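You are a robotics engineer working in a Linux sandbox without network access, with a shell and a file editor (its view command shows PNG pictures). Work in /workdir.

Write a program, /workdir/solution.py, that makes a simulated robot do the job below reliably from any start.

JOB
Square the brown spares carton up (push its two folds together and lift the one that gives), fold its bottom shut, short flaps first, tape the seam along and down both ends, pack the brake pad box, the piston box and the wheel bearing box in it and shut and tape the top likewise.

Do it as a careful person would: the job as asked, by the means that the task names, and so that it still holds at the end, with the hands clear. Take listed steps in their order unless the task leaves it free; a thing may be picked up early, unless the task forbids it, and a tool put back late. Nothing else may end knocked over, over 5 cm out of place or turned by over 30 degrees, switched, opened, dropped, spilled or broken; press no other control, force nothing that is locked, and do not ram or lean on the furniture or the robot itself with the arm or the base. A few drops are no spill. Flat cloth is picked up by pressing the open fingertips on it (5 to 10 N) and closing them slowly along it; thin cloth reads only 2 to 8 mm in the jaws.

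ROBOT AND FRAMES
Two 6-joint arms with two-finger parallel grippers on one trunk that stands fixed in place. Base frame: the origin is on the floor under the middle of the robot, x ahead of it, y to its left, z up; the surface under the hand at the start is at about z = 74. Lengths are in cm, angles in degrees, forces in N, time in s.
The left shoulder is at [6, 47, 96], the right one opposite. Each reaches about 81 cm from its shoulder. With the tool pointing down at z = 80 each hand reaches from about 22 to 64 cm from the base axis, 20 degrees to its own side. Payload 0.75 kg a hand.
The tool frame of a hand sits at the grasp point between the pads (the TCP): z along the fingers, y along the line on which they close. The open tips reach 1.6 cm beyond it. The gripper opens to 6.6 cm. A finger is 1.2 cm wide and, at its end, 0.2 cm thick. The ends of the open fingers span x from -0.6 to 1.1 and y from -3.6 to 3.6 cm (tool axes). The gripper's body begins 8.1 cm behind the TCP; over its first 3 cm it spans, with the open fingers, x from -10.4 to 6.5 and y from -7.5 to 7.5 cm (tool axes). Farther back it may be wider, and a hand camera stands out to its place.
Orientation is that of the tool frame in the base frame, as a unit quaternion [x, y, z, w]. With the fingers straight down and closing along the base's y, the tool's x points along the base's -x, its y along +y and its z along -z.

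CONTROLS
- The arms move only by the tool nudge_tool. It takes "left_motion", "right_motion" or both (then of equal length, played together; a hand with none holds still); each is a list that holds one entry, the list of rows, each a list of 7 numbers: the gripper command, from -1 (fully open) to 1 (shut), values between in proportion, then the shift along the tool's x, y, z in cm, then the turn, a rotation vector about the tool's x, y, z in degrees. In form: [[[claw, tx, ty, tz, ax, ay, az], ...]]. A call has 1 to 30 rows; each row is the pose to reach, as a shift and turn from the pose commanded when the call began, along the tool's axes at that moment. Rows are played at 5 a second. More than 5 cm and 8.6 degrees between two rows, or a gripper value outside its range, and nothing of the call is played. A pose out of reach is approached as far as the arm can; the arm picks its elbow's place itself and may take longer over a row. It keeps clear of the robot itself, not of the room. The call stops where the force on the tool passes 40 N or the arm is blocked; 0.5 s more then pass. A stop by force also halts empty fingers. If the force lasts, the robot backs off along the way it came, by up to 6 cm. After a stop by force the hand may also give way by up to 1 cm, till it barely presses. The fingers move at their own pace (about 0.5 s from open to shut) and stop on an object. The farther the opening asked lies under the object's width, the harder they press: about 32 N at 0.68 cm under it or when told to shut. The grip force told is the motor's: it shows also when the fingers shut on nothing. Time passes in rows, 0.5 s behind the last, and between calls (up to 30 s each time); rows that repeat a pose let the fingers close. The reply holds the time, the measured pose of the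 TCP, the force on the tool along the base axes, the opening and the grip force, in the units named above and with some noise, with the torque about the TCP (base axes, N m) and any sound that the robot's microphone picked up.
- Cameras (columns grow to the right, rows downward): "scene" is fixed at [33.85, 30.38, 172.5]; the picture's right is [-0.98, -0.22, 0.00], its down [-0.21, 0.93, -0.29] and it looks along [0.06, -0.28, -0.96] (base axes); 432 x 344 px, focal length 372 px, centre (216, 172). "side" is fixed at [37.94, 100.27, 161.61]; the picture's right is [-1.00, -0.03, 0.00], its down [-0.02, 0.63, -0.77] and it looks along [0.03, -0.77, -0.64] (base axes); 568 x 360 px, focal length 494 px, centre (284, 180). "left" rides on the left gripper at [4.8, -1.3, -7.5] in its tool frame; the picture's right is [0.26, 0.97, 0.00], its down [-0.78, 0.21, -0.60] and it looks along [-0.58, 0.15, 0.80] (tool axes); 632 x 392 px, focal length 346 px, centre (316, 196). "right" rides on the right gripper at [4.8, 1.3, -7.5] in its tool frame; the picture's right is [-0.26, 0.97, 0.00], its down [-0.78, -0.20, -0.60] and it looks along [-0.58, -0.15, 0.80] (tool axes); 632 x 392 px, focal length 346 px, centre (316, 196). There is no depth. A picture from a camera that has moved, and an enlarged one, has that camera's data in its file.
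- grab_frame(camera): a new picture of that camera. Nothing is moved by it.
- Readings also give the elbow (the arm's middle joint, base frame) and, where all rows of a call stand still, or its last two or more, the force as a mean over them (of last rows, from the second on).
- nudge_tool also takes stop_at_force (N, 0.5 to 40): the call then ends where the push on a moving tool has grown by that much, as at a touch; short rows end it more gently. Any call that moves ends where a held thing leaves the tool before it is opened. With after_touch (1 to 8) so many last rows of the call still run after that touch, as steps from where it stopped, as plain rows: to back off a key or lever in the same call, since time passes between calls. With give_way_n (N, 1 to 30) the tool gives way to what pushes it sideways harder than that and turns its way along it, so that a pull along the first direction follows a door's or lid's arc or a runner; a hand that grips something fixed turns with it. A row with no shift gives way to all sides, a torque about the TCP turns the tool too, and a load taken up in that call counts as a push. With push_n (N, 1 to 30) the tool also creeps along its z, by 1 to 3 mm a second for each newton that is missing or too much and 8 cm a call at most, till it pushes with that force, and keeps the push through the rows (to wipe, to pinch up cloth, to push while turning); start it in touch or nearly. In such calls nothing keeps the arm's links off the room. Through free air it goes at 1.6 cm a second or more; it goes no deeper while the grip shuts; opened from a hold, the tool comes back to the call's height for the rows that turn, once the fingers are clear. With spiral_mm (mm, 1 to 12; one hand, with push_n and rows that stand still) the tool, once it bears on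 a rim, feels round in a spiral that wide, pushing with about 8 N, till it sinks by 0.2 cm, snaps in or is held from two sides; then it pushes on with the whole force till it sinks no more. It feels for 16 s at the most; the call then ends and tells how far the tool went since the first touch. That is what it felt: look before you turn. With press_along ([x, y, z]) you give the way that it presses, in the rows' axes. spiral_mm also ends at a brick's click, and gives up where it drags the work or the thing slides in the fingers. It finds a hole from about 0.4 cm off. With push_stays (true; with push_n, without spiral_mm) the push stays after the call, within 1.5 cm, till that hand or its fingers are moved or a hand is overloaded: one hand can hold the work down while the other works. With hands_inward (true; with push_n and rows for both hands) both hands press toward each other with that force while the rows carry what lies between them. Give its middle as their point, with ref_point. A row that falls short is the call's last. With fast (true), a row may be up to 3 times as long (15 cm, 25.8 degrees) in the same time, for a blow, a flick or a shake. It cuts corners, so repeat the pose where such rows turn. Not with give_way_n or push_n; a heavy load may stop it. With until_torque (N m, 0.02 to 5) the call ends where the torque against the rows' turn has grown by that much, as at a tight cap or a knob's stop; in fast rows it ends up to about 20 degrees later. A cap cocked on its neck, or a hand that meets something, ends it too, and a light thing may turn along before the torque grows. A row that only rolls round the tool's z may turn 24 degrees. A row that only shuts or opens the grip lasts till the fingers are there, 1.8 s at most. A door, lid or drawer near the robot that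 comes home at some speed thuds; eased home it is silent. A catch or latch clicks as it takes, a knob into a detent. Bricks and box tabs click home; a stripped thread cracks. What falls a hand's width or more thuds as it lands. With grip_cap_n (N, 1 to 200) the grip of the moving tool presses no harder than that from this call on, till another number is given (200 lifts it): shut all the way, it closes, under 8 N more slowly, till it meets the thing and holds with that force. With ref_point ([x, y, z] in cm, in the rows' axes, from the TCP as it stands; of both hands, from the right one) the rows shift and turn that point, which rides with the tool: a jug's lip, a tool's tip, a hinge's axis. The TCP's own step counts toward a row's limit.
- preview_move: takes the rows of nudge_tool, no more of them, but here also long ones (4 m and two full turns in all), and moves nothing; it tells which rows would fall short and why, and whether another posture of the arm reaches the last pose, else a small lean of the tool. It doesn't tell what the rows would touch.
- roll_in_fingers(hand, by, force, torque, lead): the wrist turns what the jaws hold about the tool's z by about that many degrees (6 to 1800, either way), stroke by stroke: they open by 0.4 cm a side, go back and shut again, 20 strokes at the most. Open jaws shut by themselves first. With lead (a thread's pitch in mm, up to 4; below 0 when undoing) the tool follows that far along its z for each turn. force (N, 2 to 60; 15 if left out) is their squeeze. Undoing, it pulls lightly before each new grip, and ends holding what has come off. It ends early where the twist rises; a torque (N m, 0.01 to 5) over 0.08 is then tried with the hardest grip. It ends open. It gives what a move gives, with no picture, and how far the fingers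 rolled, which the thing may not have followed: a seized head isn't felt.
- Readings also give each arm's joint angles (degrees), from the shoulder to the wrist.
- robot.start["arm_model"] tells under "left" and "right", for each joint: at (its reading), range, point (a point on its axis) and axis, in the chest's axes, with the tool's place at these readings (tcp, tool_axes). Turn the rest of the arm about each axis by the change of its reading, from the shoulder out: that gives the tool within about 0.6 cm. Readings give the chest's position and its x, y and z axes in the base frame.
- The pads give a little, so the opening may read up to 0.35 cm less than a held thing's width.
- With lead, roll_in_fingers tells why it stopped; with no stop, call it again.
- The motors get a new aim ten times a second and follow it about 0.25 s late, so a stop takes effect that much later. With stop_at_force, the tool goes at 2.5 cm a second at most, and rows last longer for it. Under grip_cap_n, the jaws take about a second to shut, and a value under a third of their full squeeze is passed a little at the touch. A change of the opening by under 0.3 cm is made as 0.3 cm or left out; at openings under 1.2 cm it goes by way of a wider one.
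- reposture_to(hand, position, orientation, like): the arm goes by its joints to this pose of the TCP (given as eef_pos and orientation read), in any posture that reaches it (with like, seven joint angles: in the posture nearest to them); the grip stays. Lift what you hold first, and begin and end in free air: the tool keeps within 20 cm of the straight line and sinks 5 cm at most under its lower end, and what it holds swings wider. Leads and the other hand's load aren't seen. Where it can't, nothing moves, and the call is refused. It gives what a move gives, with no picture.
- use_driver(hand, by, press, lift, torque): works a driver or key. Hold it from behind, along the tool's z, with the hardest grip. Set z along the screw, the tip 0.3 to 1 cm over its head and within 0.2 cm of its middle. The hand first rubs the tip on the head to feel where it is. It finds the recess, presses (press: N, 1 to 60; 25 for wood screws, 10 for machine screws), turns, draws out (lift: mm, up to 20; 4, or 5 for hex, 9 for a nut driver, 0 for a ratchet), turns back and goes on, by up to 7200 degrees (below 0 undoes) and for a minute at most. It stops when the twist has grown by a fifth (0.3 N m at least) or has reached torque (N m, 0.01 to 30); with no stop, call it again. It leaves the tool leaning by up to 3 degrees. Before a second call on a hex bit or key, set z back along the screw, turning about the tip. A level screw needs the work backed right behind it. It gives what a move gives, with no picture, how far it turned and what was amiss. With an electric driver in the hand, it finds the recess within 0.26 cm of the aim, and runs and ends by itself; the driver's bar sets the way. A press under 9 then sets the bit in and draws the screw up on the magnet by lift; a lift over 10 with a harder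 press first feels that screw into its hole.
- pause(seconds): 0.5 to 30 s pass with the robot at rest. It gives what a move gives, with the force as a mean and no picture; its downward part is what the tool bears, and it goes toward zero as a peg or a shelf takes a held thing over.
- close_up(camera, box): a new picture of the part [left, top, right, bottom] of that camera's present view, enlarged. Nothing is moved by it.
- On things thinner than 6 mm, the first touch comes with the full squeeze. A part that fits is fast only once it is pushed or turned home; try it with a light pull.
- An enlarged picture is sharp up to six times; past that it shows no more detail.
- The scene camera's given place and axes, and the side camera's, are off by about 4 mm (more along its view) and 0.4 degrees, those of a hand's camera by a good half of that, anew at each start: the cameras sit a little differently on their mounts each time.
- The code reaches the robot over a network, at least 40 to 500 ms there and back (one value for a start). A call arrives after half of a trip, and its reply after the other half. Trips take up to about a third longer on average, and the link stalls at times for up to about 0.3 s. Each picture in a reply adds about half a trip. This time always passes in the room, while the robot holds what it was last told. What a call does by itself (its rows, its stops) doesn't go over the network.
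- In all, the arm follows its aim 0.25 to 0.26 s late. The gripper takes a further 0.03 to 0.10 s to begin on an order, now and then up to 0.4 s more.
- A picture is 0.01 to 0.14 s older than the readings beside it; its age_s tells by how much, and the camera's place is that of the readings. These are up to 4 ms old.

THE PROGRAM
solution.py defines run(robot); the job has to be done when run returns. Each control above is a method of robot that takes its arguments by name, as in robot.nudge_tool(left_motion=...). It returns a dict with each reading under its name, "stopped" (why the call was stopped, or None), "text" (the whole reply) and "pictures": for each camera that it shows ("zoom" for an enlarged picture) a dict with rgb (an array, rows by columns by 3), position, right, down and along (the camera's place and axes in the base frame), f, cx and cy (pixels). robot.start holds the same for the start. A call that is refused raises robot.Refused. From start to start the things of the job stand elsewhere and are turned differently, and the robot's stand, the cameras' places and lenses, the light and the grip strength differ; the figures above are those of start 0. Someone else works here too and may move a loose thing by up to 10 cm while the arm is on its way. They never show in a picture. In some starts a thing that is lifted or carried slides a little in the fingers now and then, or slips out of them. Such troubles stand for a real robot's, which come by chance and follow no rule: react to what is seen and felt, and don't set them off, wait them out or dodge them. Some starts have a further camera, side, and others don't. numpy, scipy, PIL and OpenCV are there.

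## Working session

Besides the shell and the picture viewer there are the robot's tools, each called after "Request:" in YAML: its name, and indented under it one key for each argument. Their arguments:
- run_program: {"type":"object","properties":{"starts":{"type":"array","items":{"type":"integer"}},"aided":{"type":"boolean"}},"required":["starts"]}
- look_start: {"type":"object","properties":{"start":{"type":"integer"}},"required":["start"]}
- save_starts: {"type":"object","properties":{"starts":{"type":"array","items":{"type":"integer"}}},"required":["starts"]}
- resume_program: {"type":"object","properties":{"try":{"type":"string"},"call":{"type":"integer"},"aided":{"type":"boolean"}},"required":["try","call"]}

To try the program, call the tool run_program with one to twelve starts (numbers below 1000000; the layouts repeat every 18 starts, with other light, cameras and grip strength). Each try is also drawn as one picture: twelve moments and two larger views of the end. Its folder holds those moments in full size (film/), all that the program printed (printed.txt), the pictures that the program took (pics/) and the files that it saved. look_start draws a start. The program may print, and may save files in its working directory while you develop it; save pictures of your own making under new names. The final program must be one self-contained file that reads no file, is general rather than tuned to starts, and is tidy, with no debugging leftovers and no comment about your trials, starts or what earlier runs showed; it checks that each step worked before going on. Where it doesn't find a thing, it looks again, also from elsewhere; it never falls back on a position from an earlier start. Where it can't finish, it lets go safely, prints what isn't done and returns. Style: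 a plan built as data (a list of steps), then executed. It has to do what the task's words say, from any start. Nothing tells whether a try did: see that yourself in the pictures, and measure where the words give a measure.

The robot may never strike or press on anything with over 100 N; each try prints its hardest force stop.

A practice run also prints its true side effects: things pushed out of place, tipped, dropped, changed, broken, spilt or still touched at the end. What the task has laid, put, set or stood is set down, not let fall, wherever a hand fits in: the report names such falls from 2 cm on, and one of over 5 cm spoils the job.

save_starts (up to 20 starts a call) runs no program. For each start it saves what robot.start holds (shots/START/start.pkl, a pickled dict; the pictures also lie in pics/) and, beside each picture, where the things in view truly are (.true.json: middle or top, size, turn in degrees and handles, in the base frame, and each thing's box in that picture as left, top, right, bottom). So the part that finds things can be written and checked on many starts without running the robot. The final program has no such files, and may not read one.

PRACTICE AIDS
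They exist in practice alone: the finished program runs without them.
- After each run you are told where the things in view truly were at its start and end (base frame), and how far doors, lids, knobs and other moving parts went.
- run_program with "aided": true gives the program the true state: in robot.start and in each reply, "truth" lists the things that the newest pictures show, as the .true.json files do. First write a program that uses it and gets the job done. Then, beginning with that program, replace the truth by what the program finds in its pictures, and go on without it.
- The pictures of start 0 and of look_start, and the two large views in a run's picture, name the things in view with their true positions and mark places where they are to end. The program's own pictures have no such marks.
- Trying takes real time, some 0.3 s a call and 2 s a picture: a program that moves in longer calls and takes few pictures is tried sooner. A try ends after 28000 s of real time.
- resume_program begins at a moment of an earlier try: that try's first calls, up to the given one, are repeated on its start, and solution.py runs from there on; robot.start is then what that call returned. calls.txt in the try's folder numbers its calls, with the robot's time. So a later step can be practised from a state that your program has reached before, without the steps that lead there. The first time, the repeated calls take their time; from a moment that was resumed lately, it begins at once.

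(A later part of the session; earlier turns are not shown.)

```bash
cd /workdir && cat src/g_things.py src/h_find.py
```

```text
# --------------------------------------------------------------------------- the things of the job
CARTON, GUN, BRAKE, PISTON, BEARING = 'carton', 'tape gun', 'brake pad box', 'piston box', 'wheel bearing box'
BOXES = {BRAKE: ('red', (9, 5, 3)), PISTON: ('blue', (7.5, 5.4, 5.2)), BEARING: ('yellow', (8, 4.6, 2.8))}
LYING, BOTTOM_UP, UPRIGHT = 'lying', 'bottom up', 'upright'
MIDDLES = {BOTTOM_UP: 12.55, UPRIGHT: 5.35}         # height of the middle of the standing carton's walls
FLAT, SQUARE = 2, 68                                # angles between the walls: when flat, and the least that will do
CREASED, PRESSED = 28, 51                           # to where a flap springs back, from creasing and from lying flat

# The gun lies on its side plate. Its axes run from the handle to the roller, to the side of the roll, and up.
GUN_MASS, GUN_MIDDLE, ROLLER = 0.4, vec(11, 1.5, 2.9), vec(23.75, -3.55, 2.9)
HANDLE = [CORNERS * (6.5, 1, 1.6) + (0.5, 0, 2.9), CORNERS * (0.75, 1, 0.85) + (6.25, 0, 1.15)]
PLATE = vec(*[(u, v, w) for u, v in ((5.5, -1.3), (5.5, 4), (20, 4), (22, -2.7)) for w in (0, 0.3)])
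ROLL = [vec(*[(u, v, w) for u, v in outline for w in (0.5, 5.3)]) for outline in
        ([(13 + 5 * cos(a), 2.95 + 5 * sin(a)) for a in range(0, 360, 15)], [(16.6, 6.4), (23, -4.2)])]
PIN = vec(1.2, 0, 0.9)                              # the point of the pads about which a held thing swings
PINCH = vec(1, 0, 0.9)                              # the point of the hanging gun that lies there

# The carton's stance, the angle between its walls, and the angles by which its upper flaps are folded in.
Form = namedtuple('Form', 'stance wall shorts front back', defaults=(90, 0, 0, 0))


class Thing:
    """Something of the job, as it was last seen. Its form is what may differ about its shape, a list of convex hulls."""
    directions = range(-180, 180, 20)       # in which it is sought
    firmness = 150                          # the least number of pixels that have to pin it down

    def __init__(self, name, colours, form):
        self.name, self.colours, self.form, self.spot = name, colours, form, None
        self.fresh = False                  # whether it was left alone since it was seen

    @property
    def shape(self):
        return self.shape_of(self.form)


class Carton(Thing):
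    directions = range(-160, -10, 20)

    @staticmethod
    @lru_cache(None)
    def shape_of(form):
        slant = 7.5 * vec(cos(form.wall), sin(form.wall), 0)
        folds = [-10.5 * X - slant, 10.5 * X - slant, 10.5 * X + slant, -10.5 * X + slant]
        walls, flaps = [], []
        for k, (angle, half) in enumerate(((form.front, 5.05), (form.shorts, 4.7), (form.back, 5.05), (form.shorts, 4.7))):
            start, end = folds[k], folds[(k + 1) % 4]
            along = unit(end - start)
            out, foot = cross(along, Z), 5.35 if form.stance == UPRIGHT else half + 7.5
            walls.append(vec(*[fold + up * Z + face * out
                               for fold in (start, end) for up in (-foot, half) for face in (0, 0.35)]))
            flap, normal = Z * cos(angle) - out * sin(angle), Z * sin(angle) + out * cos(angle)
            flaps.append(vec(*[edge + 0.17 * out + half * Z + reach * flap + face * normal
                               for edge in (start + 0.1 * along, end - 0.1 * along)
                               for reach in (0, 7.5) for face in (-0.17, 0.17)]))
        if form.stance == LYING:
            return [hull[:, [0, 2, 1]] + (0.35 + slant[1]) * Z for hull in walls + flaps]
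        return [hull + MIDDLES[form.stance] * Z for hull in [np.vstack(walls), *flaps]]

    @staticmethod
    def variants(form):
        if form.stance == LYING:
            return [form._replace(wall=wall) for wall in (FLAT, 7, 13, 22, 32, 44, 56, 68, 80, 90)]
        changes = [dict.fromkeys(flaps, angle) for flaps in (['front'], ['back'], ['front', 'back'])
                   for angle in (0, CREASED, PRESSED)]
        changes += [{'shorts': angle} for angle in (0, PRESSED, 85)]
        changes += [{'wall': wall} for wall in (45, 60, 72, 82, 90, 100) if form.stance == BOTTOM_UP and not form.shorts]
        return [form._replace(**change) for change in changes]


class Gun(Thing):
    balls = vec(*[(u, 0, 2.9, 1.9) for u in (-4.5, -1.5, 1.5, 4.5)], (8, 0, 1.4, 2.6), (17, -1, 1.4, 2.6), (20, -2, 1.4, 2.2),
                *[(13 + 2.6 * cos(a), 2.95 + 2.6 * sin(a), 2.9, 3.2) for a in range(0, 360, 60)],
                *[(23, -3, w, 1.7) for w in (1.3, 2.9, 4.5)])

    def shape_of(self, form):
        return HANDLE + ROLL

    def variants(self, form):
        return []


class Box(Thing):
    """Its form is its length, width and height as it stands: on its bottom, its side or its end."""
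    directions, firmness = range(0, 180, 30), 20

    @property
    def balls(self):
        length, width, height = self.form
        return vec(*[(u * length, 0, height / 2, math.hypot(width, height) / 2) for u in (-0.3, 0, 0.3)])

    def shape_of(self, form):
        return [(CORNERS + Z) * form / 2]

    def variants(self, form):
        length, width, height = BOXES[self.name][1]
        return [(length, width, height), (width, height, length)] + [(length, height, width)] * (width - height > 0.5)


class Hold(namedtuple('Hold', 'thing pinch pivot')):
    """How a thing sits in the fingers: its own point that the pads pinch, and the angle by which it has swung down."""

    @cached_property
    def axes(self):
        return leaning(X, self.pivot).T

    def points(self, own):
        """Points of the thing in the tool's axes."""
        return PIN + (own - self.pinch) @ self.axes.T

    def moved(self, along, up, swing):
        return Hold(self.thing, self.pinch + (along, 0, up), self.pivot + swing)

    @cached_property
    def balls(self):
        return np.c_[self.points(self.thing.balls[:, :3]), self.thing.balls[:, 3]]


def blocks_round(spot, hulls):
    return [Block(spot.at(*(hull.max(0) + hull.min(0)) / 2), spot.axes, np.ptp(hull, axis=0) / 2) for hull in hulls]

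# --------------------------------------------------------------------------- finding things
# Places on the table to look at, in two rounds.
SURVEY = ([('right', 44, -52), ('left', 42, -2), ('left', 50, 16), ('left', 42, 34), ('right', 42, -16)],
          [('right', 56, -32), ('right', 34, -64), ('left', 32, 14), ('left', 56, 36), ('right', 54, 0)])
CLEARLY = 700                               # pixels by which another form has to fit better
GRID = np.stack([*np.mgrid[10:80, -70:75], np.full((70, 145), LEVEL)], axis=-1)


class Watcher(Looker):
    """Finds the things of the job by fitting their shapes to pictures of the hand cameras."""

    def __init__(self, robot):
        super().__init__(robot)
        self.carton, self.gun = Carton(CARTON, ['card'], Form(LYING, FLAT)), Gun(GUN, ['red', 'tape'], LYING)
        boxes = [Box(name, [colour], size) for name, (colour, size) in BOXES.items()]
        self.things = {thing.name: thing for thing in (self.carton, self.gun, *boxes)}
        self.bare = np.zeros(GRID.shape[:2], bool)

    def put(self, thing, spot, form=None):
        thing.spot, thing.form = spot, form or thing.form
        self.blocks[thing.name] = blocks_round(spot, thing.shape)

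    def scores(self, thing, views, expected=()):
        """How each pixel speaks for the thing. What may hide it does not speak against it, and what may
        share its colour speaks for it only where it is expected."""
        others = [hull for name in self.things if name != thing.name for hull in hulls_of(self.blocks.get(name, []), 0.3)]
        scores = []
        for view in views:
            depth = ((np.vstack(expected) - view.place) @ view.axes[:, 2]).mean() if expected else np.inf
            before = cover(view, [hull for hull in others if ((hull - view.place) @ view.axes[:, 2]).min() < depth])
            score = likeness(view, thing.colours)
            score[(score < 0) & (view.hidden | before > 0) | (view.hidden > 0) & (view.tints[2] < 0.28)] = 0
            foreign = view.hidden | view.backdrop | cover(view, others)
            score[(score > 0) & (foreign > cv2.dilate(cover(view, expected), PLAY))] = 0
            scores.append(filled(score) if thing.name in BOXES else score)
        return scores

    def match(self, thing, views):
        """Fits a thing where it was, and then wherever its colour shows. Tells whether it was found."""
        scores = self.scores(thing, views)

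        def masks(form, x, y, direction):
            return [cover(view, spot_at(x, y, direction, LEVEL).holds(thing.shape_of(form))) for view in views]

        def guesses():
            if thing.spot:
                yield *thing.spot.middle[:2], heading(thing.spot.along)
            middle = np.vstack(thing.shape).mean(0)
            places = [view.on_level(patch[None], LEVEL + middle[2])[0]
                      for view, score in zip(views, scores) for patch in patches(score)]
            yield from sorted(((*(place - about_z(angle) @ middle)[:2], angle) for place in places for angle in thing.directions),
                              key=lambda guess: -merit(scores, masks(thing.form, *guess)))[:4]

        for guess in guesses():
            form, best, fits = None, thing.form, {thing.form: Fit(scores, partial(masks, thing.form), guess, (1, 1, 4))}
            while best != form:
                form, values = best, fits[best].values
                others = sorted(set(thing.variants(form)) - set(fits), key=lambda other: -merit(scores, masks(other, *values)))
                fits.update({other: Fit(scores, partial(masks, other), values, (0.5, 0.5, 2)) for other in others[:3]})
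                best = max(fits, key=lambda other: fits[other].best + CLEARLY * (other == form))
            if self.convinces(thing, form, fits):
                self.put(thing, spot_at(*fits[form].values, LEVEL), form)
                thing.fresh = True
                return True
        return False

    def convinces(self, thing, form, fits):
        return fits[form].misfit < 0.12 and fits[form].firmness((0.6, 0.6, 4)) > thing.firmness

    def survey(self, things=None):
        """Looks the table over till the things are found."""
        missing, views = list(things or self.things.values()), []
        for places in SURVEY:
            for hand, x, y in places:
                views += self.views_over(hand, vec(x, y, LEVEL))
            missing = [thing for thing in missing if not self.match(thing, views)]
            self.map_table(views)
            if not missing:
                self.blocks.pop('unknown', None)
                return views
        raise Trouble(f'the {missing[0].name} was not found')

    def locate(self, thing, more=()):
        """Looks at a thing from above, and elsewhere if it is not there. Returns the views."""
        hands = HANDS if thing is self.carton else ['left' if thing.spot.middle[1] > 0 else 'right']
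        for swing, height in ((0, 40), (-35, 46)):
            target = thing.spot.at(*np.vstack(thing.shape).mean(0))
            views = [view for hand in hands for view in self.views_over(hand, target, height, 15, swing * SIDES[hand])]
            if views and self.match(thing, [*views, *more]):
                return [*views, *more]
        return self.survey([thing])

    def rule_out(self, views, **angles):
        """Tells whether the views speak against these angles of the carton's flaps."""
        carton, scores = self.carton, self.scores(self.carton, views)
        seen, other = (merit(scores, [cover(view, carton.spot.holds(carton.shape_of(form))) for view in views])
                       for form in (carton.form, carton.form._replace(**angles)))
        return seen - other > 120

    def see(self, thing):
        if not thing.fresh:
            self.locate(thing)

    def confirm(self, thing, *hands):
        """Checks, from where the hands stand, that a thing has not been moved."""
        thing.fresh = False
        wrong, seen = self.dissent(thing, [self.snap(hand) for hand in hands])
        if wrong > 0.08 * seen + 100:
            raise Trouble(f'the {thing.name} is not where it was seen')

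    def dissent(self, thing, views):
        """How many pixels speak plainly against the thing's place, and how many show anything of that place."""
        scores = self.scores(thing, views, thing.spot.holds(thing.shape))

        def counts(form):
            wrong = seen = 0
            for view, score in zip(views, scores):
                inside = cover(view, thing.spot.holds(thing.shape_of(form)))
                wrong += (score[cv2.erode(inside, PLAY) > 0] < -0.5).sum() + (score[cv2.dilate(inside, PLAY) == 0] > 0.5).sum()
                seen += (np.abs(score[inside > 0]) > 0.5).sum()
            return wrong, seen

        return min(map(counts, [thing.form] + thing.variants(thing.form) * (thing is self.carton)))

    def see_hold(self, hand):
        """Finds how the held thing sits now: it may have slid and swung between the pads. Returns the change."""
        arm, view = self.arms[hand], self.snap(hand)
        hold, (p, R) = arm.hold, view.tool
        if self.width(hand) < 1:
            raise Trouble(f'the {hold.thing.name} has slipped from the fingers')

        def placed(hulls, along=0, up=0, swing=0, give=0, aside=0):
            return [p + hold.moved(along, up, swing).points(hull + aside * Y) @ (R @ turn(X, give)).T for hull in hulls]

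        def whole(*values):
            return [cover(view, placed(hold.thing.shape, *values))]

        def handle_and_roll(*values):
            plate, handle, roll = (cover(view, placed(hulls, *values)) for hulls in ([PLATE], HANDLE, ROLL))
            return [np.uint8(handle > plate), np.uint8(roll > plate | handle)]

        def doubt(along, up, swing, give, aside):
            """The picture tells little of a slide along the line of sight, and things seldom slide."""
            if hold.thing is self.gun:
                return 250 * np.square(hold.pinch + (along, 0, up) - PINCH).sum()
            return np.square([along, up, give, aside]) @ (400, 400, 10, 3000)

        if hold.thing is self.gun:
            tape = likeness(view, ['tape'])
            scores, masks = [redness(view), tape * ((tape > 0) | (view.tints[2] < 1.1))], handle_and_roll
        else:
            scores, masks = self.scores(hold.thing, [view], placed(hold.thing.shape)), whole
        fit = max((Fit(scores, masks, (0, 0, swing, 0, 0), (0.3, 0.3, 3, 1, 0.1), doubt) for swing in (0, -9, 9)),
                  key=lambda fit: fit.best)
        self.last_fit = fit
        if fit.misfit > 0.2:
            raise Trouble(f'the {hold.thing.name} could not be made out in the fingers')
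        arm.hold = hold.moved(*fit.values[:3])
        return fit.values[:3]

    def map_table(self, views):
        """Notes where the table top shows, or has a thing of the job on it."""
        things = [hull for name in self.things for hull in hulls_of(self.blocks.get(name, []), 1)]
        for view in views:
            _, strength, light = view.tints
            plain = (strength < 0.06) & (light > 0.8) & (view.hidden == 0) & (view.backdrop == 0)
            plain = np.uint8(plain) | cover(view, things)
            self.bare |= cv2.remap(plain, np.float32(view.pixels(GRID)), None, cv2.INTER_NEAREST) > 0

    def table_round(self, points):
        """How far the table is known to reach beyond all of these points."""
        patch = cv2.connectedComponents(cv2.morphologyEx(np.uint8(self.bare), cv2.MORPH_CLOSE, np.ones((3, 3))))[1]
        table = np.pad(np.uint8(patch == np.bincount(patch[patch > 0]).argmax()), 1)
        cells = np.clip(np.rint(points - GRID[0, 0])[:, :2].astype(int) + 1, 0, np.array(table.shape) - 1)
        return cv2.distanceTransform(table, cv2.DIST_L2, 5)[tuple(cells.T)].min()
```

```bash
cd /workdir && cat src/i_poses.py src/y_plan.py src/z_run.py src/c_room.py
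```

```text
# --------------------------------------------------------------------------- poses of the hands at the work
LEAD = vec(0, 0, 1.7)                       # the front corner of leaning fingertips
PAD = vec(0.8, 0, 1.7)                      # where leaning fingertips bear on something level
GRIP, NOSE = vec(1.6, 0, 2.9), vec(24.75, 0, 0)     # where the fingers take the gun, and the edge on which it tilts
PIVOT = 108                                 # the gun's angle in the fingers at work


def on_flat(point, spot, lift=0, force=None):
    """The open fingertips on the flat carton, upright so that they do not slip."""
    return Way(spot.at(*point, 1 + lift), leaning(spot.across, 0), OPEN, force, TIP)


def at_folds(front, wall, push=0, gap=0, lift=0):
    """Shut fingertips in the two folds of the lying carton, whose walls stand at that angle to its lower long wall."""
    lean, under = np.interp(wall, [20, 90], [24, 40]), np.interp(wall, [FLAT, 12, 60, 90], [-0.1, -0.35, -0.35, 0])
    return {'left': Way(front.at(-10.6 - 0.2 * sin(wall) - gap, 0, sin(lean) - 0.2 + lift), leaning(front.along, lean),
                        SHUT, push * front.along - min(push, 1.5) * Z, LEAD),
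            'right': Way(front.at(10.6 + 15 * cos(wall) + gap, 0, 15 * sin(wall) + under + lift), leaning(-front.along, 30),
                         SHUT, -push * front.along, LEAD)}


def past_square(hinge, angle, push=3.5):
    """The left fingertips lift the long wall about its hinge while the right ones pin the short wall upright."""
    wall = hinge.along * cos(angle) - Z * sin(angle)
    return {'left': Way(hinge.at(up=0.45) - 21.3 * wall, leaning(hinge.along, 54), SHUT, push * wall, LEAD),
            'right': Way(hinge.at(up=15.15), leaning(-hinge.along, 30), SHUT, -9 * Z, LEAD)}


def between_hands(spot, height, roll=0, gap=0, push=0, lean=86):
    """Both hands with spread fingertips on the carton's short walls, rolled about its length."""
    return {hand: Way(spot.at(-side * (10.9 + gap), 0, height), turn(-spot.along, roll) @ leaning(side * spot.along, lean),
                      claw_for(3.3), side * push * spot.along, TIP) for hand, side in SIDES.items()}


def on_short_flaps(body, flap, angle, reach, lift=0, push=0, roll=0, gap=6.6, wall=90):
    """The open hands on the short flaps: with both fingertips (flap 0), or astride a long flap (-1 front, 1 back).
    The tips meet a steep flap end on, where they do not slip."""
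    ways = {}
    for hand, side in SIDES.items():
        inward = about_z(wall - 90) @ body.along * side
        normal, outward = Z * sin(angle) - inward * cos(angle), inward * sin(angle) + Z * cos(angle)
        R = leaning(inward, np.clip(96 - angle, 55, 88))
        outer = flap * np.sign(R[:, 1] @ body.across)
        ways[hand] = Way(body.at(-side * 10.67, flap * 2.48, 4.7) + reach * outward + (0.3 + lift) * normal,
                         R @ about_z(outer * roll), claw_for(gap), -push * normal, vec(0.6, -outer * (gap / 2 + 0.1), 1.7))
    return ways


def on_long_flap(body, flap, along, reach, angle, lift=0, push=0):
    """A point on the outside of a long flap, and a push there."""
    inward = -flap * body.across
    normal, outward = Z * sin(angle) - inward * cos(angle), inward * sin(angle) + Z * cos(angle)
    return body.at(along, flap * 7.68, 5.05) + reach * outward + (0.25 + lift) * normal, -push * normal


def holding(body, along=0.3, across=1.3, lift=0, push=15):
    """The shut left fingers, camera up, lying across the seam from the front."""
    skew, lean = (np.interp(across, [-6.2, -1], ends) for ends in ([32, 18], [42, 63]))
    R = leaning(body.along * sin(skew) + body.across * cos(skew), lean) @ about_z(180)
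    return Way(body.at(along, across, 5.3 + lift), R, SHUT, -push * Z, LEAD)


def on_gun(spot, grip, tilt, lean, lift=0):
    """The hand at that point of the gun while the gun stands on its nose, tilted up by that angle."""
    return Way(spot.at(*NOSE + about_y(tilt) @ (grip - NOSE) + lift * Z), leaning(spot.along, lean))


def with_roller(hold, body, along, up, slant, push=(0, 0), across=0):
    """The gun's roller at a place measured from the seam's middle, the handle ahead by the slant.
    Allows for the give of the grip, and of the wrist, which sets the roller aside."""
    force = push[0] * body.along + push[1] * Z
    u, v = -Z * cos(slant) - body.along * sin(slant), Z * sin(slant) - body.along * cos(slant)
    R = np.column_stack([u, v, cross(u, v)]) @ hold.axes.T
    roller, middle = hold.points(ROLLER), hold.points(GUN_MIDDLE)
    moment = (cross(R @ roller, -force) + cross(R @ middle, -9.81 * GUN_MASS * Z)) @ cross(u, v) / 100
    give = turn(hold.axes[:, 2], np.sign(moment) * np.interp(abs(moment), [0, 0.5, 0.9, 1.3, 2.5], [0, 1.8, 5.5, 7, 8]))
    across += np.interp(along, [-11, -8, 12], [0.65, 0.15, 0.35]) + np.interp(push[0], [-5, 0], [-0.4, 0])
    return Way(body.at(along, across, 5.25 + up), R @ give.T, SHUT, force, give @ roller)


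def on_box(spot, lean, ahead, height, tilt=0):
    """Ways to a box along the open fingers, and up with it. A tilt to the side reaches farther."""
    R, p = turn(spot.along, tilt) @ leaning(spot.along, lean), spot.at(ahead, 0, height + 2 * abs(sin(tilt)))
    return [Way(p - 7 * R[:, 2], R, OPEN), Way(p, R), Way(p + 6 * Z, R)]


def with_box(hold, spot):
    """Ways down to the spot with a held box, and away from it along the fingers."""
    R = spot.axes @ hold.axes.T
    return [Way(spot.at(*hold.pinch) + shift, R, at=PIN) for shift in (5 * Z, 1.5 * Z, -0.05 * Z, Z - 6 * R[:, 2])]

# --------------------------------------------------------------------------- the plan
Step = namedtuple('Step', 'words action')
PLAN = [Step('calibrate the arms', Job.calibrate),
        Step('find the things', Job.survey),
        Step('square the carton up', Job.square),
        Step('stand it bottom up', Job.stand_up),
        Step('fold its bottom shut', Job.fold),
        Step('tape its bottom', Job.tape),
        Step('turn it over', Job.turn_over),
        *[Step(f'pack the {name}', partial(Job.pack, name=name)) for name in BOXES],
        Step('fold its top shut', Job.fold),
        Step('tape its top', Job.tape),
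        Step('take the hands away', Job.withdraw)]
TRIES = 8


def carry_out(job, step):
    """Tells whether the step worked; after a trouble the hands let go safely and try anew."""
    for attempt in range(TRIES):
        try:
            if attempt:
                job.recover()
            step.action(job)
            return True
        except (Trouble, job.robot.Refused) as trouble:
            print(f'Trouble at "{step.words}": {trouble}')
    return False


def run(robot):
    job = Job(robot)
    for number, step in enumerate(PLAN):
        if not carry_out(job, step):
            for action in (job.recover, job.withdraw):
                with suppress(Trouble, robot.Refused):
                    action()
            print('Not done:', '; '.join(step.words for step in PLAN[number:]))
            return
    print('The job is done.')

# --------------------------------------------------------------------------- keeping clear
Block = namedtuple('Block', 'middle axes half')
CORNERS = vec(*[(x, y, z) for x in (-1, 1) for y in (-1, 1) for z in (-1, 1)])
HAND_BALLS = vec(*[(0, y, -8.4, 2.3) for y in (-5.6, -2.8, 0, 2.8, 5.6)], (5, -1.5, -8, 1.8), (5, 1.5, -8, 1.8),
                 (-8.8, 0, -11.2, 3.2), (-5.5, 0, -11.5, 3), (0, 0, -12, 3.5), (0, 0, -16, 3.5), (0, 0, -20, 3.7))
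FINGER_BALLS = vec((0.5, 0.1, 1.2, 0.55), (0.3, 0.4, -0.3, 1.0), (0.1, 0.9, -2.2, 1.6), (0, 1.3, -4.8, 2.4))
JOINT_COST = vec(1, 1, 0.8, 0.4, 0.5, 0.3)


def hulls_of(blocks, more=0):
    return [middle + CORNERS * (half + more) @ axes.T for middle, axes, half in blocks]


def claw_for(gap):
    return 1 - gap / 3.3


def balls_of(arm, q, claw):
    """Middles and radii of balls that cover the hand, what it holds and the forearm."""
    _, points, p, R = arm.links(q)
    finger = FINGER_BALLS + (0, 1.65 * (1 - claw), 0, 0)
    balls = np.vstack([finger, finger * (1, -1, 1, 1), HAND_BALLS, *([arm.hold.balls] if arm.hold else [])])
    fore = points[2] + np.linspace(0, 0.85, 6)[:, None] * (points[3] - points[2])
    return np.vstack([p + balls[:, :3] @ R.T, fore]), np.r_[balls[:, 3], [3.6] * 6]


def between(these, those):
    """The gap between two sets of balls."""
    return (np.linalg.norm(these[0][:, None] - those[0], axis=2) - these[1][:, None] - those[1]).min()


class Mover(Rig):
    """Moves the arms round the things in the room."""

    def __init__(self, robot):
        super().__init__(robot)
        self.blocks = {'table': [Block(vec(50, 0, 44), np.eye(3), vec(80, 150, 30))],
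                       'platform': [Block(vec(-3, 0, 63), np.eye(3), vec(22, 90, 20.5))]}
        self.dice = np.random.default_rng(0)

    def gauge(self, hand, skip=(), claw=None):
        """A function that tells how far an arm, at given joint angles, is from everything else."""
        arm, other = self.arms[hand], self.arms[OTHER[hand]]
        middle, axes, half = map(np.array, zip(*[block for name, blocks in self.blocks.items() if name not in skip
                                                 for block in blocks]))
        others = balls_of(other, other.aim, other.claw)

        def clearance(q):
            points, radii = balls_of(arm, q, arm.claw if claw is None else claw)
            out = np.abs((points - middle[:, None]) @ axes) - half[:, None]
            gap = (np.linalg.norm(np.maximum(out, 0), axis=2) + np.minimum(out.max(2), 0) - radii).min()
            return gap if other.name in skip else min(gap, between((points, radii), others) - 1)
        return clearance

    def route(self, hand, goal, margin=2.0):
        """Joint angles to pass on a free way to the goal."""
        arm, clearance = self.arms[hand], self.gauge(hand)
        ends = [(q, clearance(q)) for q in (arm.aim, goal)]

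        def free(q):
            need = min(margin, *(gap - 0.15 + 0.08 * np.abs((q - end) * JOINT_COST).max() for end, gap in ends))
            return clearance(q) > need

        def free_between(a, b):
            count = math.ceil(np.abs((b - a) * JOINT_COST).max() / 1.2) + 1
            return all(free(a + k / count * (b - a)) for k in self.dice.permutation(count))

        nodes = [arm.aim, goal]
        for q in (arm.aim, goal):
            p, R = arm.pose_of(q)
            for back, up in ((0, 5), (0, 12), (0, 22), (5, 0), (5, 10)):
                near = arm.nearest(p - back * R[:, 2] + up * Z, R, q)
                if near is not None and arm.room(near) > 3 and free(near):
                    nodes.append(near)
        blocked, known = set(), set()
        for spread in (15, 25, 35, 50):
            for share in self.dice.random(60):
                q = arm.aim + share * (goal - arm.aim) + spread * self.dice.normal(size=6) - vec(0, 15, 0, 0, 0, 0)
                if arm.room(q) > 5 and arm.links(q)[1][3, 0] > 14 and free(q):
                    nodes.append(q)
            cost = 8 + np.linalg.norm((np.array(nodes)[:, None] - nodes) * JOINT_COST, axis=2)
            while True:
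                for a, b in blocked:
                    cost[a, b] = cost[b, a] = 0
                before, path = dijkstra(cost, indices=0, return_predecessors=True)[1], [1]
                while path[-1] > 0:
                    path.append(before[path[-1]])
                if path[-1] < 0:
                    break
                for a, b in zip(path, path[1:]):
                    if (a, b) not in known:
                        (known if free_between(nodes[a], nodes[b]) else blocked).add((a, b))
                    if (a, b) in blocked:
                        break
                else:
                    return [nodes[k] for k in path[-2::-1]]
        raise NoRoom(f'no free way for the {hand} arm')

    def travel(self, hand, goal, claw=None):
        """Takes an arm through free air to the given joint angles."""
        arm = self.arms[hand]
        arm.claw = arm.claw if claw is None else claw
        for _ in range(3):
            with suppress(FellShort):
                self.glide(hand, self.route(hand, goal), 3.0 if arm.hold else 5.0)
                if np.abs(arm.joints - goal).max() < 8:
                    return
            self.resync(arm)
        raise Trouble(f'the {hand} arm did not reach its posture')

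    def posture_for(self, hand, ways, skip=(), room=0):
        """The joint angles at the first waypoint from which the arm gets best through all of them."""
        arm, first, options = self.arms[hand], ways[0], []
        clearance = self.gauge(hand, (*skip, *HANDS), first.claw)
        for q in arm.postures(first.p - (0 if first.at is None else first.R @ first.at), first.R):
            try:
                path = np.array([q] + [row[0] for row in self.rows_through({hand: ways}, 2, 6, q)[hand]])
            except NoRoom:
                continue
            left, jump = min(map(arm.room, path)), np.abs(np.diff(path, axis=0)).max()
            if left > room and jump < 25 and min(map(clearance, path)) > -0.5:
                options.append((np.abs((q - arm.aim) * JOINT_COST).sum() + 30 * (max(0, 12 - left) + max(0, jump - 12)), q))
        if not options:
            raise NoRoom(f'the {hand} arm has no room at {np.round(first.p)}')
        return min(options, key=lambda option: option[0])[1]

    def can(self, hand, ways, *skip, room=3):
        with suppress(NoRoom):
            return self.posture_for(hand, ways, skip, room) is not None
        return False

    def get_ready(self, paths, *skip):
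        """Takes each hand to its first waypoint, in a posture that suits the rest."""
        goals = {hand: self.posture_for(hand, ways, skip) for hand, ways in paths.items()}
        self.make_way(*next(iter(goals.items())))
        for hand, ways in paths.items():
            self.travel(hand, goals[hand], ways[0].claw)
        self.settle(*paths)

    def make_way(self, hand, goal):
        """Draws the other hand back if it is idle and near the given joint angles of this one."""
        arm, other = self.arms[hand], self.arms[OTHER[hand]]
        if not other.force.any() and between(balls_of(arm, goal, OPEN), balls_of(other, other.aim, other.claw)) < 8:
            self.stand_back(other.name)

    def stand_back(self, hand):
        self.travel(hand, self.posture_for(hand, [Way(vec(32, 30 * SIDES[hand], 104), leaning(X, 15))]))
```

```bash
cd /workdir && for s in 100 110 111; do echo == $s; cat runs/121_start$s/printed.txt | cut -c1-200 | head -40; ls runs/121_start$s; done
```

```text
== 100
Trouble at "tape its bottom": stopped in row 20 (right hand): the held thing left the tool; the commanded pose is now the measured one
Trouble at "tape its bottom": the tape gun was not found
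Trouble at "tape its bottom": the tape gun was not found
Trouble at "tape its bottom": the tape gun was not found
Trouble at "tape its bottom": the tape gun was not found
Trouble at "tape its bottom": the tape gun was not found
Trouble at "tape its bottom": the tape gun was not found
Trouble at "tape its bottom": the tape gun was not found
Not done: tape its bottom; turn it over; pack the brake pad box; pack the piston box; pack the wheel bearing box; fold its top shut; tape its top; take the hands away
calls.txt
film
film.png
pics
printed.txt
solution.py
== 110
Trouble at "square the carton up": stopped in row 7 (left hand): the arm was blocked (hand on something outside); the commanded pose is now the measured one
Trouble at "square the carton up": the carton was not found
Trouble at "square the carton up": the carton was not found
Trouble at "square the carton up": the carton was not found
Trouble at "square the carton up": the carton was not found
Trouble at "square the carton up": the carton was not found
Trouble at "square the carton up": the carton was not found
Trouble at "square the carton up": the carton was not found
Not done: square the carton up; stand it bottom up; fold its bottom shut; tape its bottom; turn it over; pack the brake pad box; pack the piston box; pack the wheel bearing box; fold its top shut; tap
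calls.txt
film
film.png
pics
printed.txt
solution.py
== 111
Trouble at "square the carton up": the left arm cannot reach [62. 14. 75.]
Trouble at "stand it bottom up": the carton is not where it was seen
Trouble at "stand it bottom up": the carton is not where it was seen
Trouble at "stand it bottom up": the carton is not where it was seen
Trouble at "stand it bottom up": the carton was not found
Trouble at "stand it bottom up": the carton was not found
Trouble at "stand it bottom up": the carton was not found
Trouble at "stand it bottom up": the carton was not found
Trouble at "stand it bottom up": the carton was not found
Not done: stand it bottom up; fold its bottom shut; tape its bottom; turn it over; pack the brake pad box; pack the piston box; pack the wheel bearing box; fold its top shut; tape its top; take the ha
calls.txt
film
film.png
pics
printed.txt
solution.py
```

View /workdir/runs/121_start110/film.png

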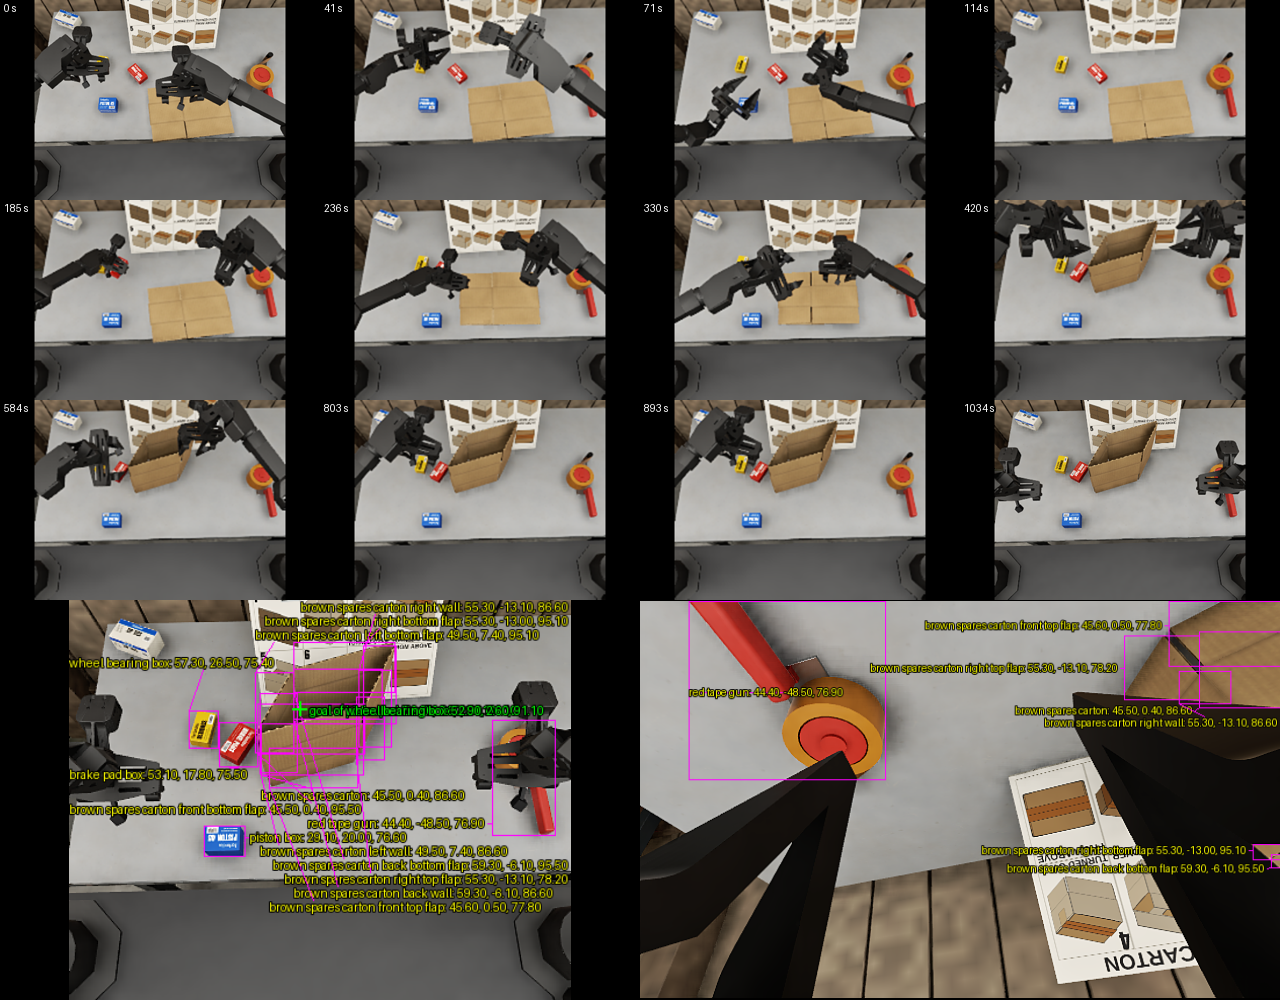

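```bash
cd /workdir && wc -l runs/121_start110/calls.txt; sed -n 40,130p runs/121_start110/calls.txt | cut -c1-160; ls runs/121_start110/pics | head -100 | tr '\n' ' '; ls runs/121_start110/film
```

```text
502 runs/121_start110/calls.txt
40 78.2 s nudge_tool
41 79.0 s nudge_tool
42 79.2 s grab_frame
43 85.3 s nudge_tool
44 86.2 s nudge_tool
45 86.4 s grab_frame
46 94.2 s nudge_tool
47 95.1 s nudge_tool
48 95.3 s grab_frame
49 100.7 s nudge_tool
50 101.6 s nudge_tool
51 101.8 s grab_frame
52 108.6 s nudge_tool
53 110.7 s nudge_tool
54 111.6 s nudge_tool
55 111.7 s grab_frame
56 114.3 s nudge_tool
57 115.2 s nudge_tool
58 115.4 s grab_frame
59 118.3 s nudge_tool
60 119.2 s nudge_tool
61 119.4 s grab_frame
62 129.4 s nudge_tool
63 130.5 s nudge_tool
64 130.7 s grab_frame
65 132.6 s nudge_tool
66 135.1 s nudge_tool
67 136.8 s nudge_tool
68 143.5 s nudge_tool
69 150.2 s nudge_tool
70 153.5 s nudge_tool
71 153.7 s grab_frame
72 155.8 s nudge_tool
73 157.7 s nudge_tool
74 159.4 s nudge_tool
75 162.7 s nudge_tool
76 163.6 s nudge_tool
77 163.8 s grab_frame
78 169.8 s nudge_tool
79 170.8 s nudge_tool
80 171.6 s nudge_tool
81 171.8 s grab_frame
82 173.7 s nudge_tool
83 176.5 s nudge_tool
84 178.2 s nudge_tool
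85 185.0 s nudge_tool
86 185.8 s nudge_tool
87 186.7 s nudge_tool
88 186.9 s grab_frame
89 189.2 s nudge_tool
90 191.1 s nudge_tool
91 192.9 s nudge_tool
92 196.6 s nudge_tool
93 197.5 s nudge_tool
94 197.6 s grab_frame
95 200.8 s nudge_tool
96 204.9 s nudge_tool
97 205.8 s nudge_tool
98 206.6 s nudge_tool
99 207.7 s nudge_tool
100 207.9 s grab_frame
101 208.2 s grab_frame
102 212.1 s nudge_tool
103 215.4 s nudge_tool
104 217.7 s nudge_tool
105 223.0 s nudge_tool
106 223.9 s nudge_tool
107 224.0 s grab_frame
108 227.2 s nudge_tool
109 228.2 s nudge_tool
110 228.3 s grab_frame
111 235.5 s nudge_tool
112 240.0 s nudge_tool
113 244.9 s nudge_tool
114 245.8 s nudge_tool
115 246.7 s nudge_tool
116 246.8 s grab_frame
117 247.1 s grab_frame
118 248.8 s nudge_tool
119 250.3 s nudge_tool
120 253.2 s nudge_tool
121 255.5 s nudge_tool
122 258.6 s nudge_tool
123 264.1 s nudge_tool
124 265.8 s nudge_tool
125 273.2 s nudge_tool
126 275.2 s nudge_tool
127 277.2 s nudge_tool
128 279.4 s nudge_tool
129 286.1 s nudge_tool
130 291.7 s nudge_tool
000_left.json 000_left.png 000_right.json 000_right.png 000_scene.json 000_scene.png 000_side.json 000_side.png 006_left.json 006_left.png 009_left.json 009_left.png 013_left.json 013_left.png 016_right.json 016_right.png 020_right.json 020_right.png 024_right.json 024_right.png 028_left.json 028_left.png 032_left.json 032_left.png 036_left.json 036_left.png 040_left.json 040_left.png 045_right.json 045_right.png 049_right.json 049_right.png 053_right.json 053_right.png 057_right.json 057_right.png 061_right.json 061_right.png 065_left.json 065_left.png 070_left.json 070_left.png 074_left.json 074_left.png 077_right.json 077_right.png 081_left.json 081_left.png 090_left.json 090_left.png 097_left.json 097_left.png 102_left.json 102_left.png 110_left.json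 110_left.png 117_left.json 117_left.png 124_right.json 124_right.png 125_left.json 125_left.png 132_left.json 132_left.png 135_right.json 135_right.png 142_left.json 142_left.png 143_right.json 143_right.png 161_left.json 161_left.png 165_right.json 165_right.png 173_right.json 173_right.png 174_left.json 174_left.png 181_left.json 181_left.png 184_right.json 184_right.png 190_left.json 190_left.png 191_right.json 191_right.png 210_left.json 210_left.png 213_right.json 213_right.png 216_left.json 216_left.png 220_right.json 220_right.png 224_right.json 224_right.png 227_left.json 227_left.png 232_left.json 232_left.png 00_0s.png
01_41s.png
02_71s.png
03_114s.png
04_185s.png
05_236s.png
06_330s.png
07_420s.png
08_584s.png
09_803s.png
10_893s.png
11_1034s.png
```

```bash
cd /workdir && sed -n 130,175p runs/121_start110/calls.txt | cut -c1-160 | tr '\n' ';'; echo; cat dev/dev6.py | head -120; cat dev/mk.sh
```

```text
130 291.7 s nudge_tool;131 292.6 s nudge_tool;132 292.8 s grab_frame;133 296.0 s nudge_tool;134 296.9 s nudge_tool;135 297.1 s grab_frame;136 303.5 s nudge_tool;137 307.0 s nudge_tool;138 309.5 s nudge_tool;139 310.5 s nudge_tool;140 311.6 s nudge_tool;141 312.5 s nudge_tool;142 312.7 s grab_frame;143 312.9 s grab_frame;144 317.6 s nudge_tool;145 320.9 s nudge_tool;146 325.1 s nudge_tool;147 330.4 s nudge_tool;148 331.2 s nudge_tool;149 331.4 s grab_frame;150 334.6 s nudge_tool;151 335.5 s nudge_tool;152 335.7 s grab_frame;153 343.2 s nudge_tool;154 347.7 s nudge_tool;155 352.6 s nudge_tool;156 353.5 s nudge_tool;157 353.7 s grab_frame;158 354.0 s grab_frame;159 355.6 s nudge_tool;160 357.2 s nudge_tool;161 360.1 s nudge_tool;162 362.4 s nudge_tool;163 365.4 s nudge_tool;164 370.9 s nudge_tool;165 372.6 s nudge_tool;166 380.0 s nudge_tool;167 382.3 s nudge_tool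;168 385.6 s nudge_tool;169 386.9 s nudge_tool;170 388.2 s nudge_tool;171 394.9 s nudge_tool;172 401.6 s nudge_tool;173 402.9 s nudge_tool;174 403.8 s nudge_tool;175 403.9 s grab_frame;
# ---------------------------------------------------------------- dev helpers
import pickle, os, sys, time, traceback
from PIL import Image
np.set_printoptions(precision=2, suppress=True, linewidth=160)
_LOG = open('log.txt', 'w'); _VIEWS = open('views2.pkl', 'wb'); _print = print
def print(*a): _LOG.write(' '.join(str(x) for x in a) + '\n'); _LOG.flush()
def fm(v, n=1): return '(' + ' '.join(f'{x:.{n}f}' for x in np.ravel(v)).replace('-0 ', '0 ') + ')'
FROM = None; MARKS = True; UNTIL = 99; KEEP = True
class Dev(Job):
    def __init__(s, robot):
        s.truth = {}; s.hist = {}; s.mem = {}; s.nview = 0; s.tag = ''; s.vlog = []; s.stepno = 0
        if FROM: robot.start['pictures'] = pickle.load(open('/workdir/shots/0/start.pkl', 'rb'))['pictures']
        super().__init__(robot)
        if FROM:
            t = robot.start['clock']; import glob; hist = min((pickle.load(open(f, 'rb')) for f in glob.glob(f'/workdir/runs/{FROM}*/state.pkl')), key=lambda h: min([abs(x - t) + sum(np.abs(a.read - s.arms[n].read).sum() for n, a in pickle.loads(h[x])['arms'].items()) for x in h if abs(x - t) < 3] + [1e9]))
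            k = min(hist, key=lambda x: abs(x - t)); tr = s.truth; fresh = s.things; s.__dict__.update(pickle.loads(hist[k])); s.truth.update(tr)
            for n, th in s.things.items():
                th.__class__ = type(fresh[n]); th.colours = fresh[n].colours
                if n == CARTON and isinstance(th.form.wall, str): th.form = Form(th.form.stance, 90, *{'open': (0, 0, 0), 'front in': (85, 28, 0), 'folded': (85, 28, 28), 'pressed': (85, 51, 51), 'shut': (85, 90, 90)}[th.form.wall])
            s.hist = {a: v for a, v in hist.items() if a <= k}; print('resumed', t, k); s.take(robot.start)
    def note(s, r):
        for t in r.get('truth', []) or []: s.truth[t['name'].replace('brown spares carton', 'C').replace('red tape', 'tape')] = dict(t, seen=getattr(s,'reply',r)['clock'])
        ex = [f'{k}={r[k]}' for k in r if 'cx and cy' not in k and not k.startswith(('stops so', 'left_', 'right_', 'chest', 'left joints', 'right joints')) and k not in ('stopped', 'text', 'clock', 'truth', 'pictures', 'arm_model', 'taken')]
        if r.get('stopped'): ex = [e[:90] for e in ex] + [h[0] + fm(r[h + '_contact_force'], 0) + fm(r[h + '_moment']) + fm(r[h + '_joint angles'], 0) + fm(r[h + '_eef_pos']) for h in HANDS]
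        if ex: print('   >>', r.get('clock'), ex)
    def take(s, r):
        s.note(r); return super().take(r)
    def save(s):
        s.hist[s.reply['clock']] = pickle.dumps({k: v for k, v in s.__dict__.items() if k not in ('robot', 'reply', 'hist', 'vlog', 'last_fit')})
    def dump(s):
        pickle.dump(s.hist, open('state.pkl', 'wb'))
        if KEEP: pickle.dump(dict(bare=s.bare), _VIEWS); _VIEWS.flush()
    def snap(s, hand):
        robot = s.robot
        class Tap:
            def grab_frame(_, **k): r = robot.grab_frame(**k); s.note(r); return r
        s.robot = Tap()
        try: v = super().snap(hand)
        finally: s.robot = robot
        f = sys._getframe(1); names = []
        while f and len(names) < 6: names.append(f.f_code.co_name); f = f.f_back
        s.tag = next((n for n in names if n in ('calibrate', 'survey', 'locate', 'confirm', 'see_hold', 'end_views')), '')
        s.nview += 1
        if KEEP and s.tag != 'calibrate': pickle.dump(dict(n=s.nview, tag=s.tag, t=s.reply['clock'], view=v, truth=dict(s.truth), blocks=dict(s.blocks), hold=s.arms[hand].hold, things={n: (t.spot, t.form) for n, t in s.things.items()}), _VIEWS); _VIEWS.flush()
        if s.tag != 'calibrate': Image.fromarray(v.rgb).save(f'v{s.nview:03d}{s.tag[:4]}{hand[0]}.jpg', quality=85)
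        return v
    def pic(s, cam, name=None, box=None):
        r = s.robot.grab_frame(camera=cam) if box is None else s.robot.close_up(camera=cam, box=[int(b) for b in box]); s.note(r)
        p = r['pictures'][cam if box is None else 'zoom']
        if name: Image.fromarray(p['rgb']).save(name + '.png')
        return p
    def zoom(s, cam, Xp, half, name=None):
        p = s.mem.get(cam)
        if p is None: p = s.mem[cam] = {k: (v.shape if k == 'rgb' else v) for k, v in s.pic(cam).items()}
        d = np.asarray(Xp) - p['position']; z = d @ p['along']; u = p['cx'] + p['f'] * (d @ p['right']) / z; v = p['cy'] + p['f'] * (d @ p['down']) / z
        H, W = p['rgb'][:2]; r = half * p['f'] / z; rw = r * W / H
        try: return s.pic(cam, name, [max(0, u - rw), max(0, v - r), min(W, u + rw), min(H, v + r)])
        except s.robot.Refused: return s.pic(cam, name)
    def true_pose(s, name):
        T = s.truth
        if name == CARTON:
            if 'C' in T and 'C back wall' in T: return (vec(*T['C']['centre']) + T['C back wall']['centre']) / 2, T['C']['yaw']
        elif name in T: return vec(*(T[name]['handles'][0] if name == GUN else T[name]['centre'])), T[name]['yaw']
    def flaps(s):
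        T = s.truth; o = 'W' + fm([T['C ' + k]['now'] for k in ('left wall', 'right wall') if 'C ' + k in T][:1], 0)
        for e in ('bottom', 'top'): o += ' ' + e[0] + fm([T.get(f'C {k} {e} flap', {'now': np.nan})['now'] for k in ('left', 'right', 'front', 'back')], 0)
        return o if 'C' in T else ''
    def convinces(s, thing, form, fits):
        ok = super().convinces(thing, form, fits); f = fits[form]; tp = s.true_pose(thing.name)
        e = '' if tp is None else 'err' + fm([*(f.values[:2] - tp[0][:2]), wrap(f.values[2] - tp[1], 180)], 2)
        rest = sorted((g.best - f.best, k) for k, g in fits.items() if k != form)[-1:]
        print(f"  [{s.reply['clock']:.0f}] v{s.nview} {'ok ' if ok else 'NO '}{thing.name[:6]} {fm(form[1:], 0) if thing.name == CARTON else '' if form == thing.form else form} {fm(f.values)} {e} mis {f.misfit:.3f} firm {f.firmness((.6, .6, 4)):.0f}",
              *[f'next {fm(k[1:], 0)} {d:.0f} {s.flaps()}' for d, k in rest if thing.name == CARTON])
        return ok
    def dissent(s, thing, views):
        wrong, seen = super().dissent(thing, views)
        tp = s.true_pose(thing.name); e = '' if tp is None else 'err' + fm([*(thing.spot.middle - tp[0])[:2], wrap(heading(thing.spot.along) - tp[1], 180)], 2)
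        print(f"  [{s.reply['clock']:.0f}] v{s.nview} confirm {thing.name[:6]} {wrong}/{seen} {e}"); return wrong, seen
    def see_hold(s, hand):
        try: return super().see_hold(hand)
        finally:
            a = s.arms[hand]; f = s.__dict__.get('last_fit'); p, R = a.pose; n = a.hold.thing.name; o = ''
            if n in s.truth:
                t = s.truth[n]; own = vec(0, 0, 2.9) if n == GUN else vec(0, 0, a.hold.thing.form[2] / 2); tp = s.true_pose(n)[0]
                o = 'err' + fm(a.hold.points(own) - R.T @ (tp - p))
                if n == GUN: d = R.T @ (vec(*t['centre']) - tp); o += f' piv {a.hold.pivot:.1f} true {heading((-d[0], d[2])):.1f}'
            if f: print(f"  [{s.reply['clock']:.0f}] v{s.nview} hold {n[:6]} {fm(f.values)} mis {f.misfit:.3f} w {s.width(hand)} {o}")
    def locate(s, thing, more=()):
        v = super().locate(thing, more)
        if not any(a.hold or a.force.any() for a in s.arms.values()): s.save()
        return v
    def rule_out(s, views, **angles):
        c = s.carton; sc = s.scores(c, views)
        a, b = (merit(sc, [cover(v, c.spot.holds(c.shape_of(f))) for v in views]) for f in (c.form, c.form._replace(**angles)))
        print('  rule out', angles, round(a - b)); return super().rule_out(views, **angles)
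    def shut_flaps(s): super().shut_flaps(); s.pic('scene'); s.state('shut', 'l')
    def tape_shows(s):
        r = super().tape_shows(); print('  tape', r, fm([min(s.last_shares[a:b] or [0]) for a, b in ((0, 11), (11, 14), (14, 17))], 2)); return r
    def state(s, tag='', hands=''):
        o = f'  [{s.reply["clock"]:.1f}] {tag} '; tp = s.true_pose(CARTON)
        if tp: o += f"C{fm(tp[0])} y{tp[1]:.0f} " + s.flaps()
        for h in hands:
            h = {'l': 'left', 'r': 'right'}[h]; a = s.arms[h]; p, R = a.pose_of(a.aim); m = a.point(a.at)
            o += f" |{h[0]} e{fm(m - p - R @ a.at)} F{fm(s.reply.get(h + '_mean force', s.reply[h + '_contact_force']), 0)}"
        print(o.replace('-0)', '0)'))
    def mark(s, tag):
        a = s.arms['right']; r = a.point(a.at); o = ''
        if MARKS:
            s.n = getattr(s, 'n', 0) + 1; s.zoom('scene', r if a.hold else s.carton.spot.at(up=6), 16 if a.hold else 20, f'm{s.n:02d}{tag}')
            if GUN in s.truth and a.hold:
                t = s.truth[GUN]; H = vec(*t['handles'][0]); d = unit(t['centre'] - H); w = unit(cross(d, a.pose[1][:, 1])); u = turn(w, -10.25) @ d
                c, y = s.true_pose(CARTON); b = spot_at(*c[:2], -90 + wrap(y + 90, 180), c[2] + 5.25)
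                o = 'roller' + fm((H + 23.75 * u - 3.55 * cross(w, u) - b.middle) @ b.axes) + ' slant %.0f' % math.degrees(math.atan2(-u @ b.along, -u[2]))
        s.state(tag + ' ' + o, 'lr')
def main(b):
    while b.stepno < min(len(PLAN), UNTIL):
        step = PLAN[b.stepno]; b.save(); print(f"== {b.stepno} [{b.reply['clock']:.1f}] {step.words}")
        if not carry_out(b, step): print('GAVE UP'); b.recover(); break
        b.stepno += 1
    b.save(); _print('reached step', b.stepno, 'of', len(PLAN))
#!/bin/bash
# mk.sh [python lines...] : dev build
cd /workdir; cat src/[a-y]_*.py dev/dev6.py > solution.py; for a in "$@"; do if [ -f "$a" ]; then cat "$a"; else echo "$a"; fi >> solution.py; done; python3 -m py_compile solution.py && echo ok
```

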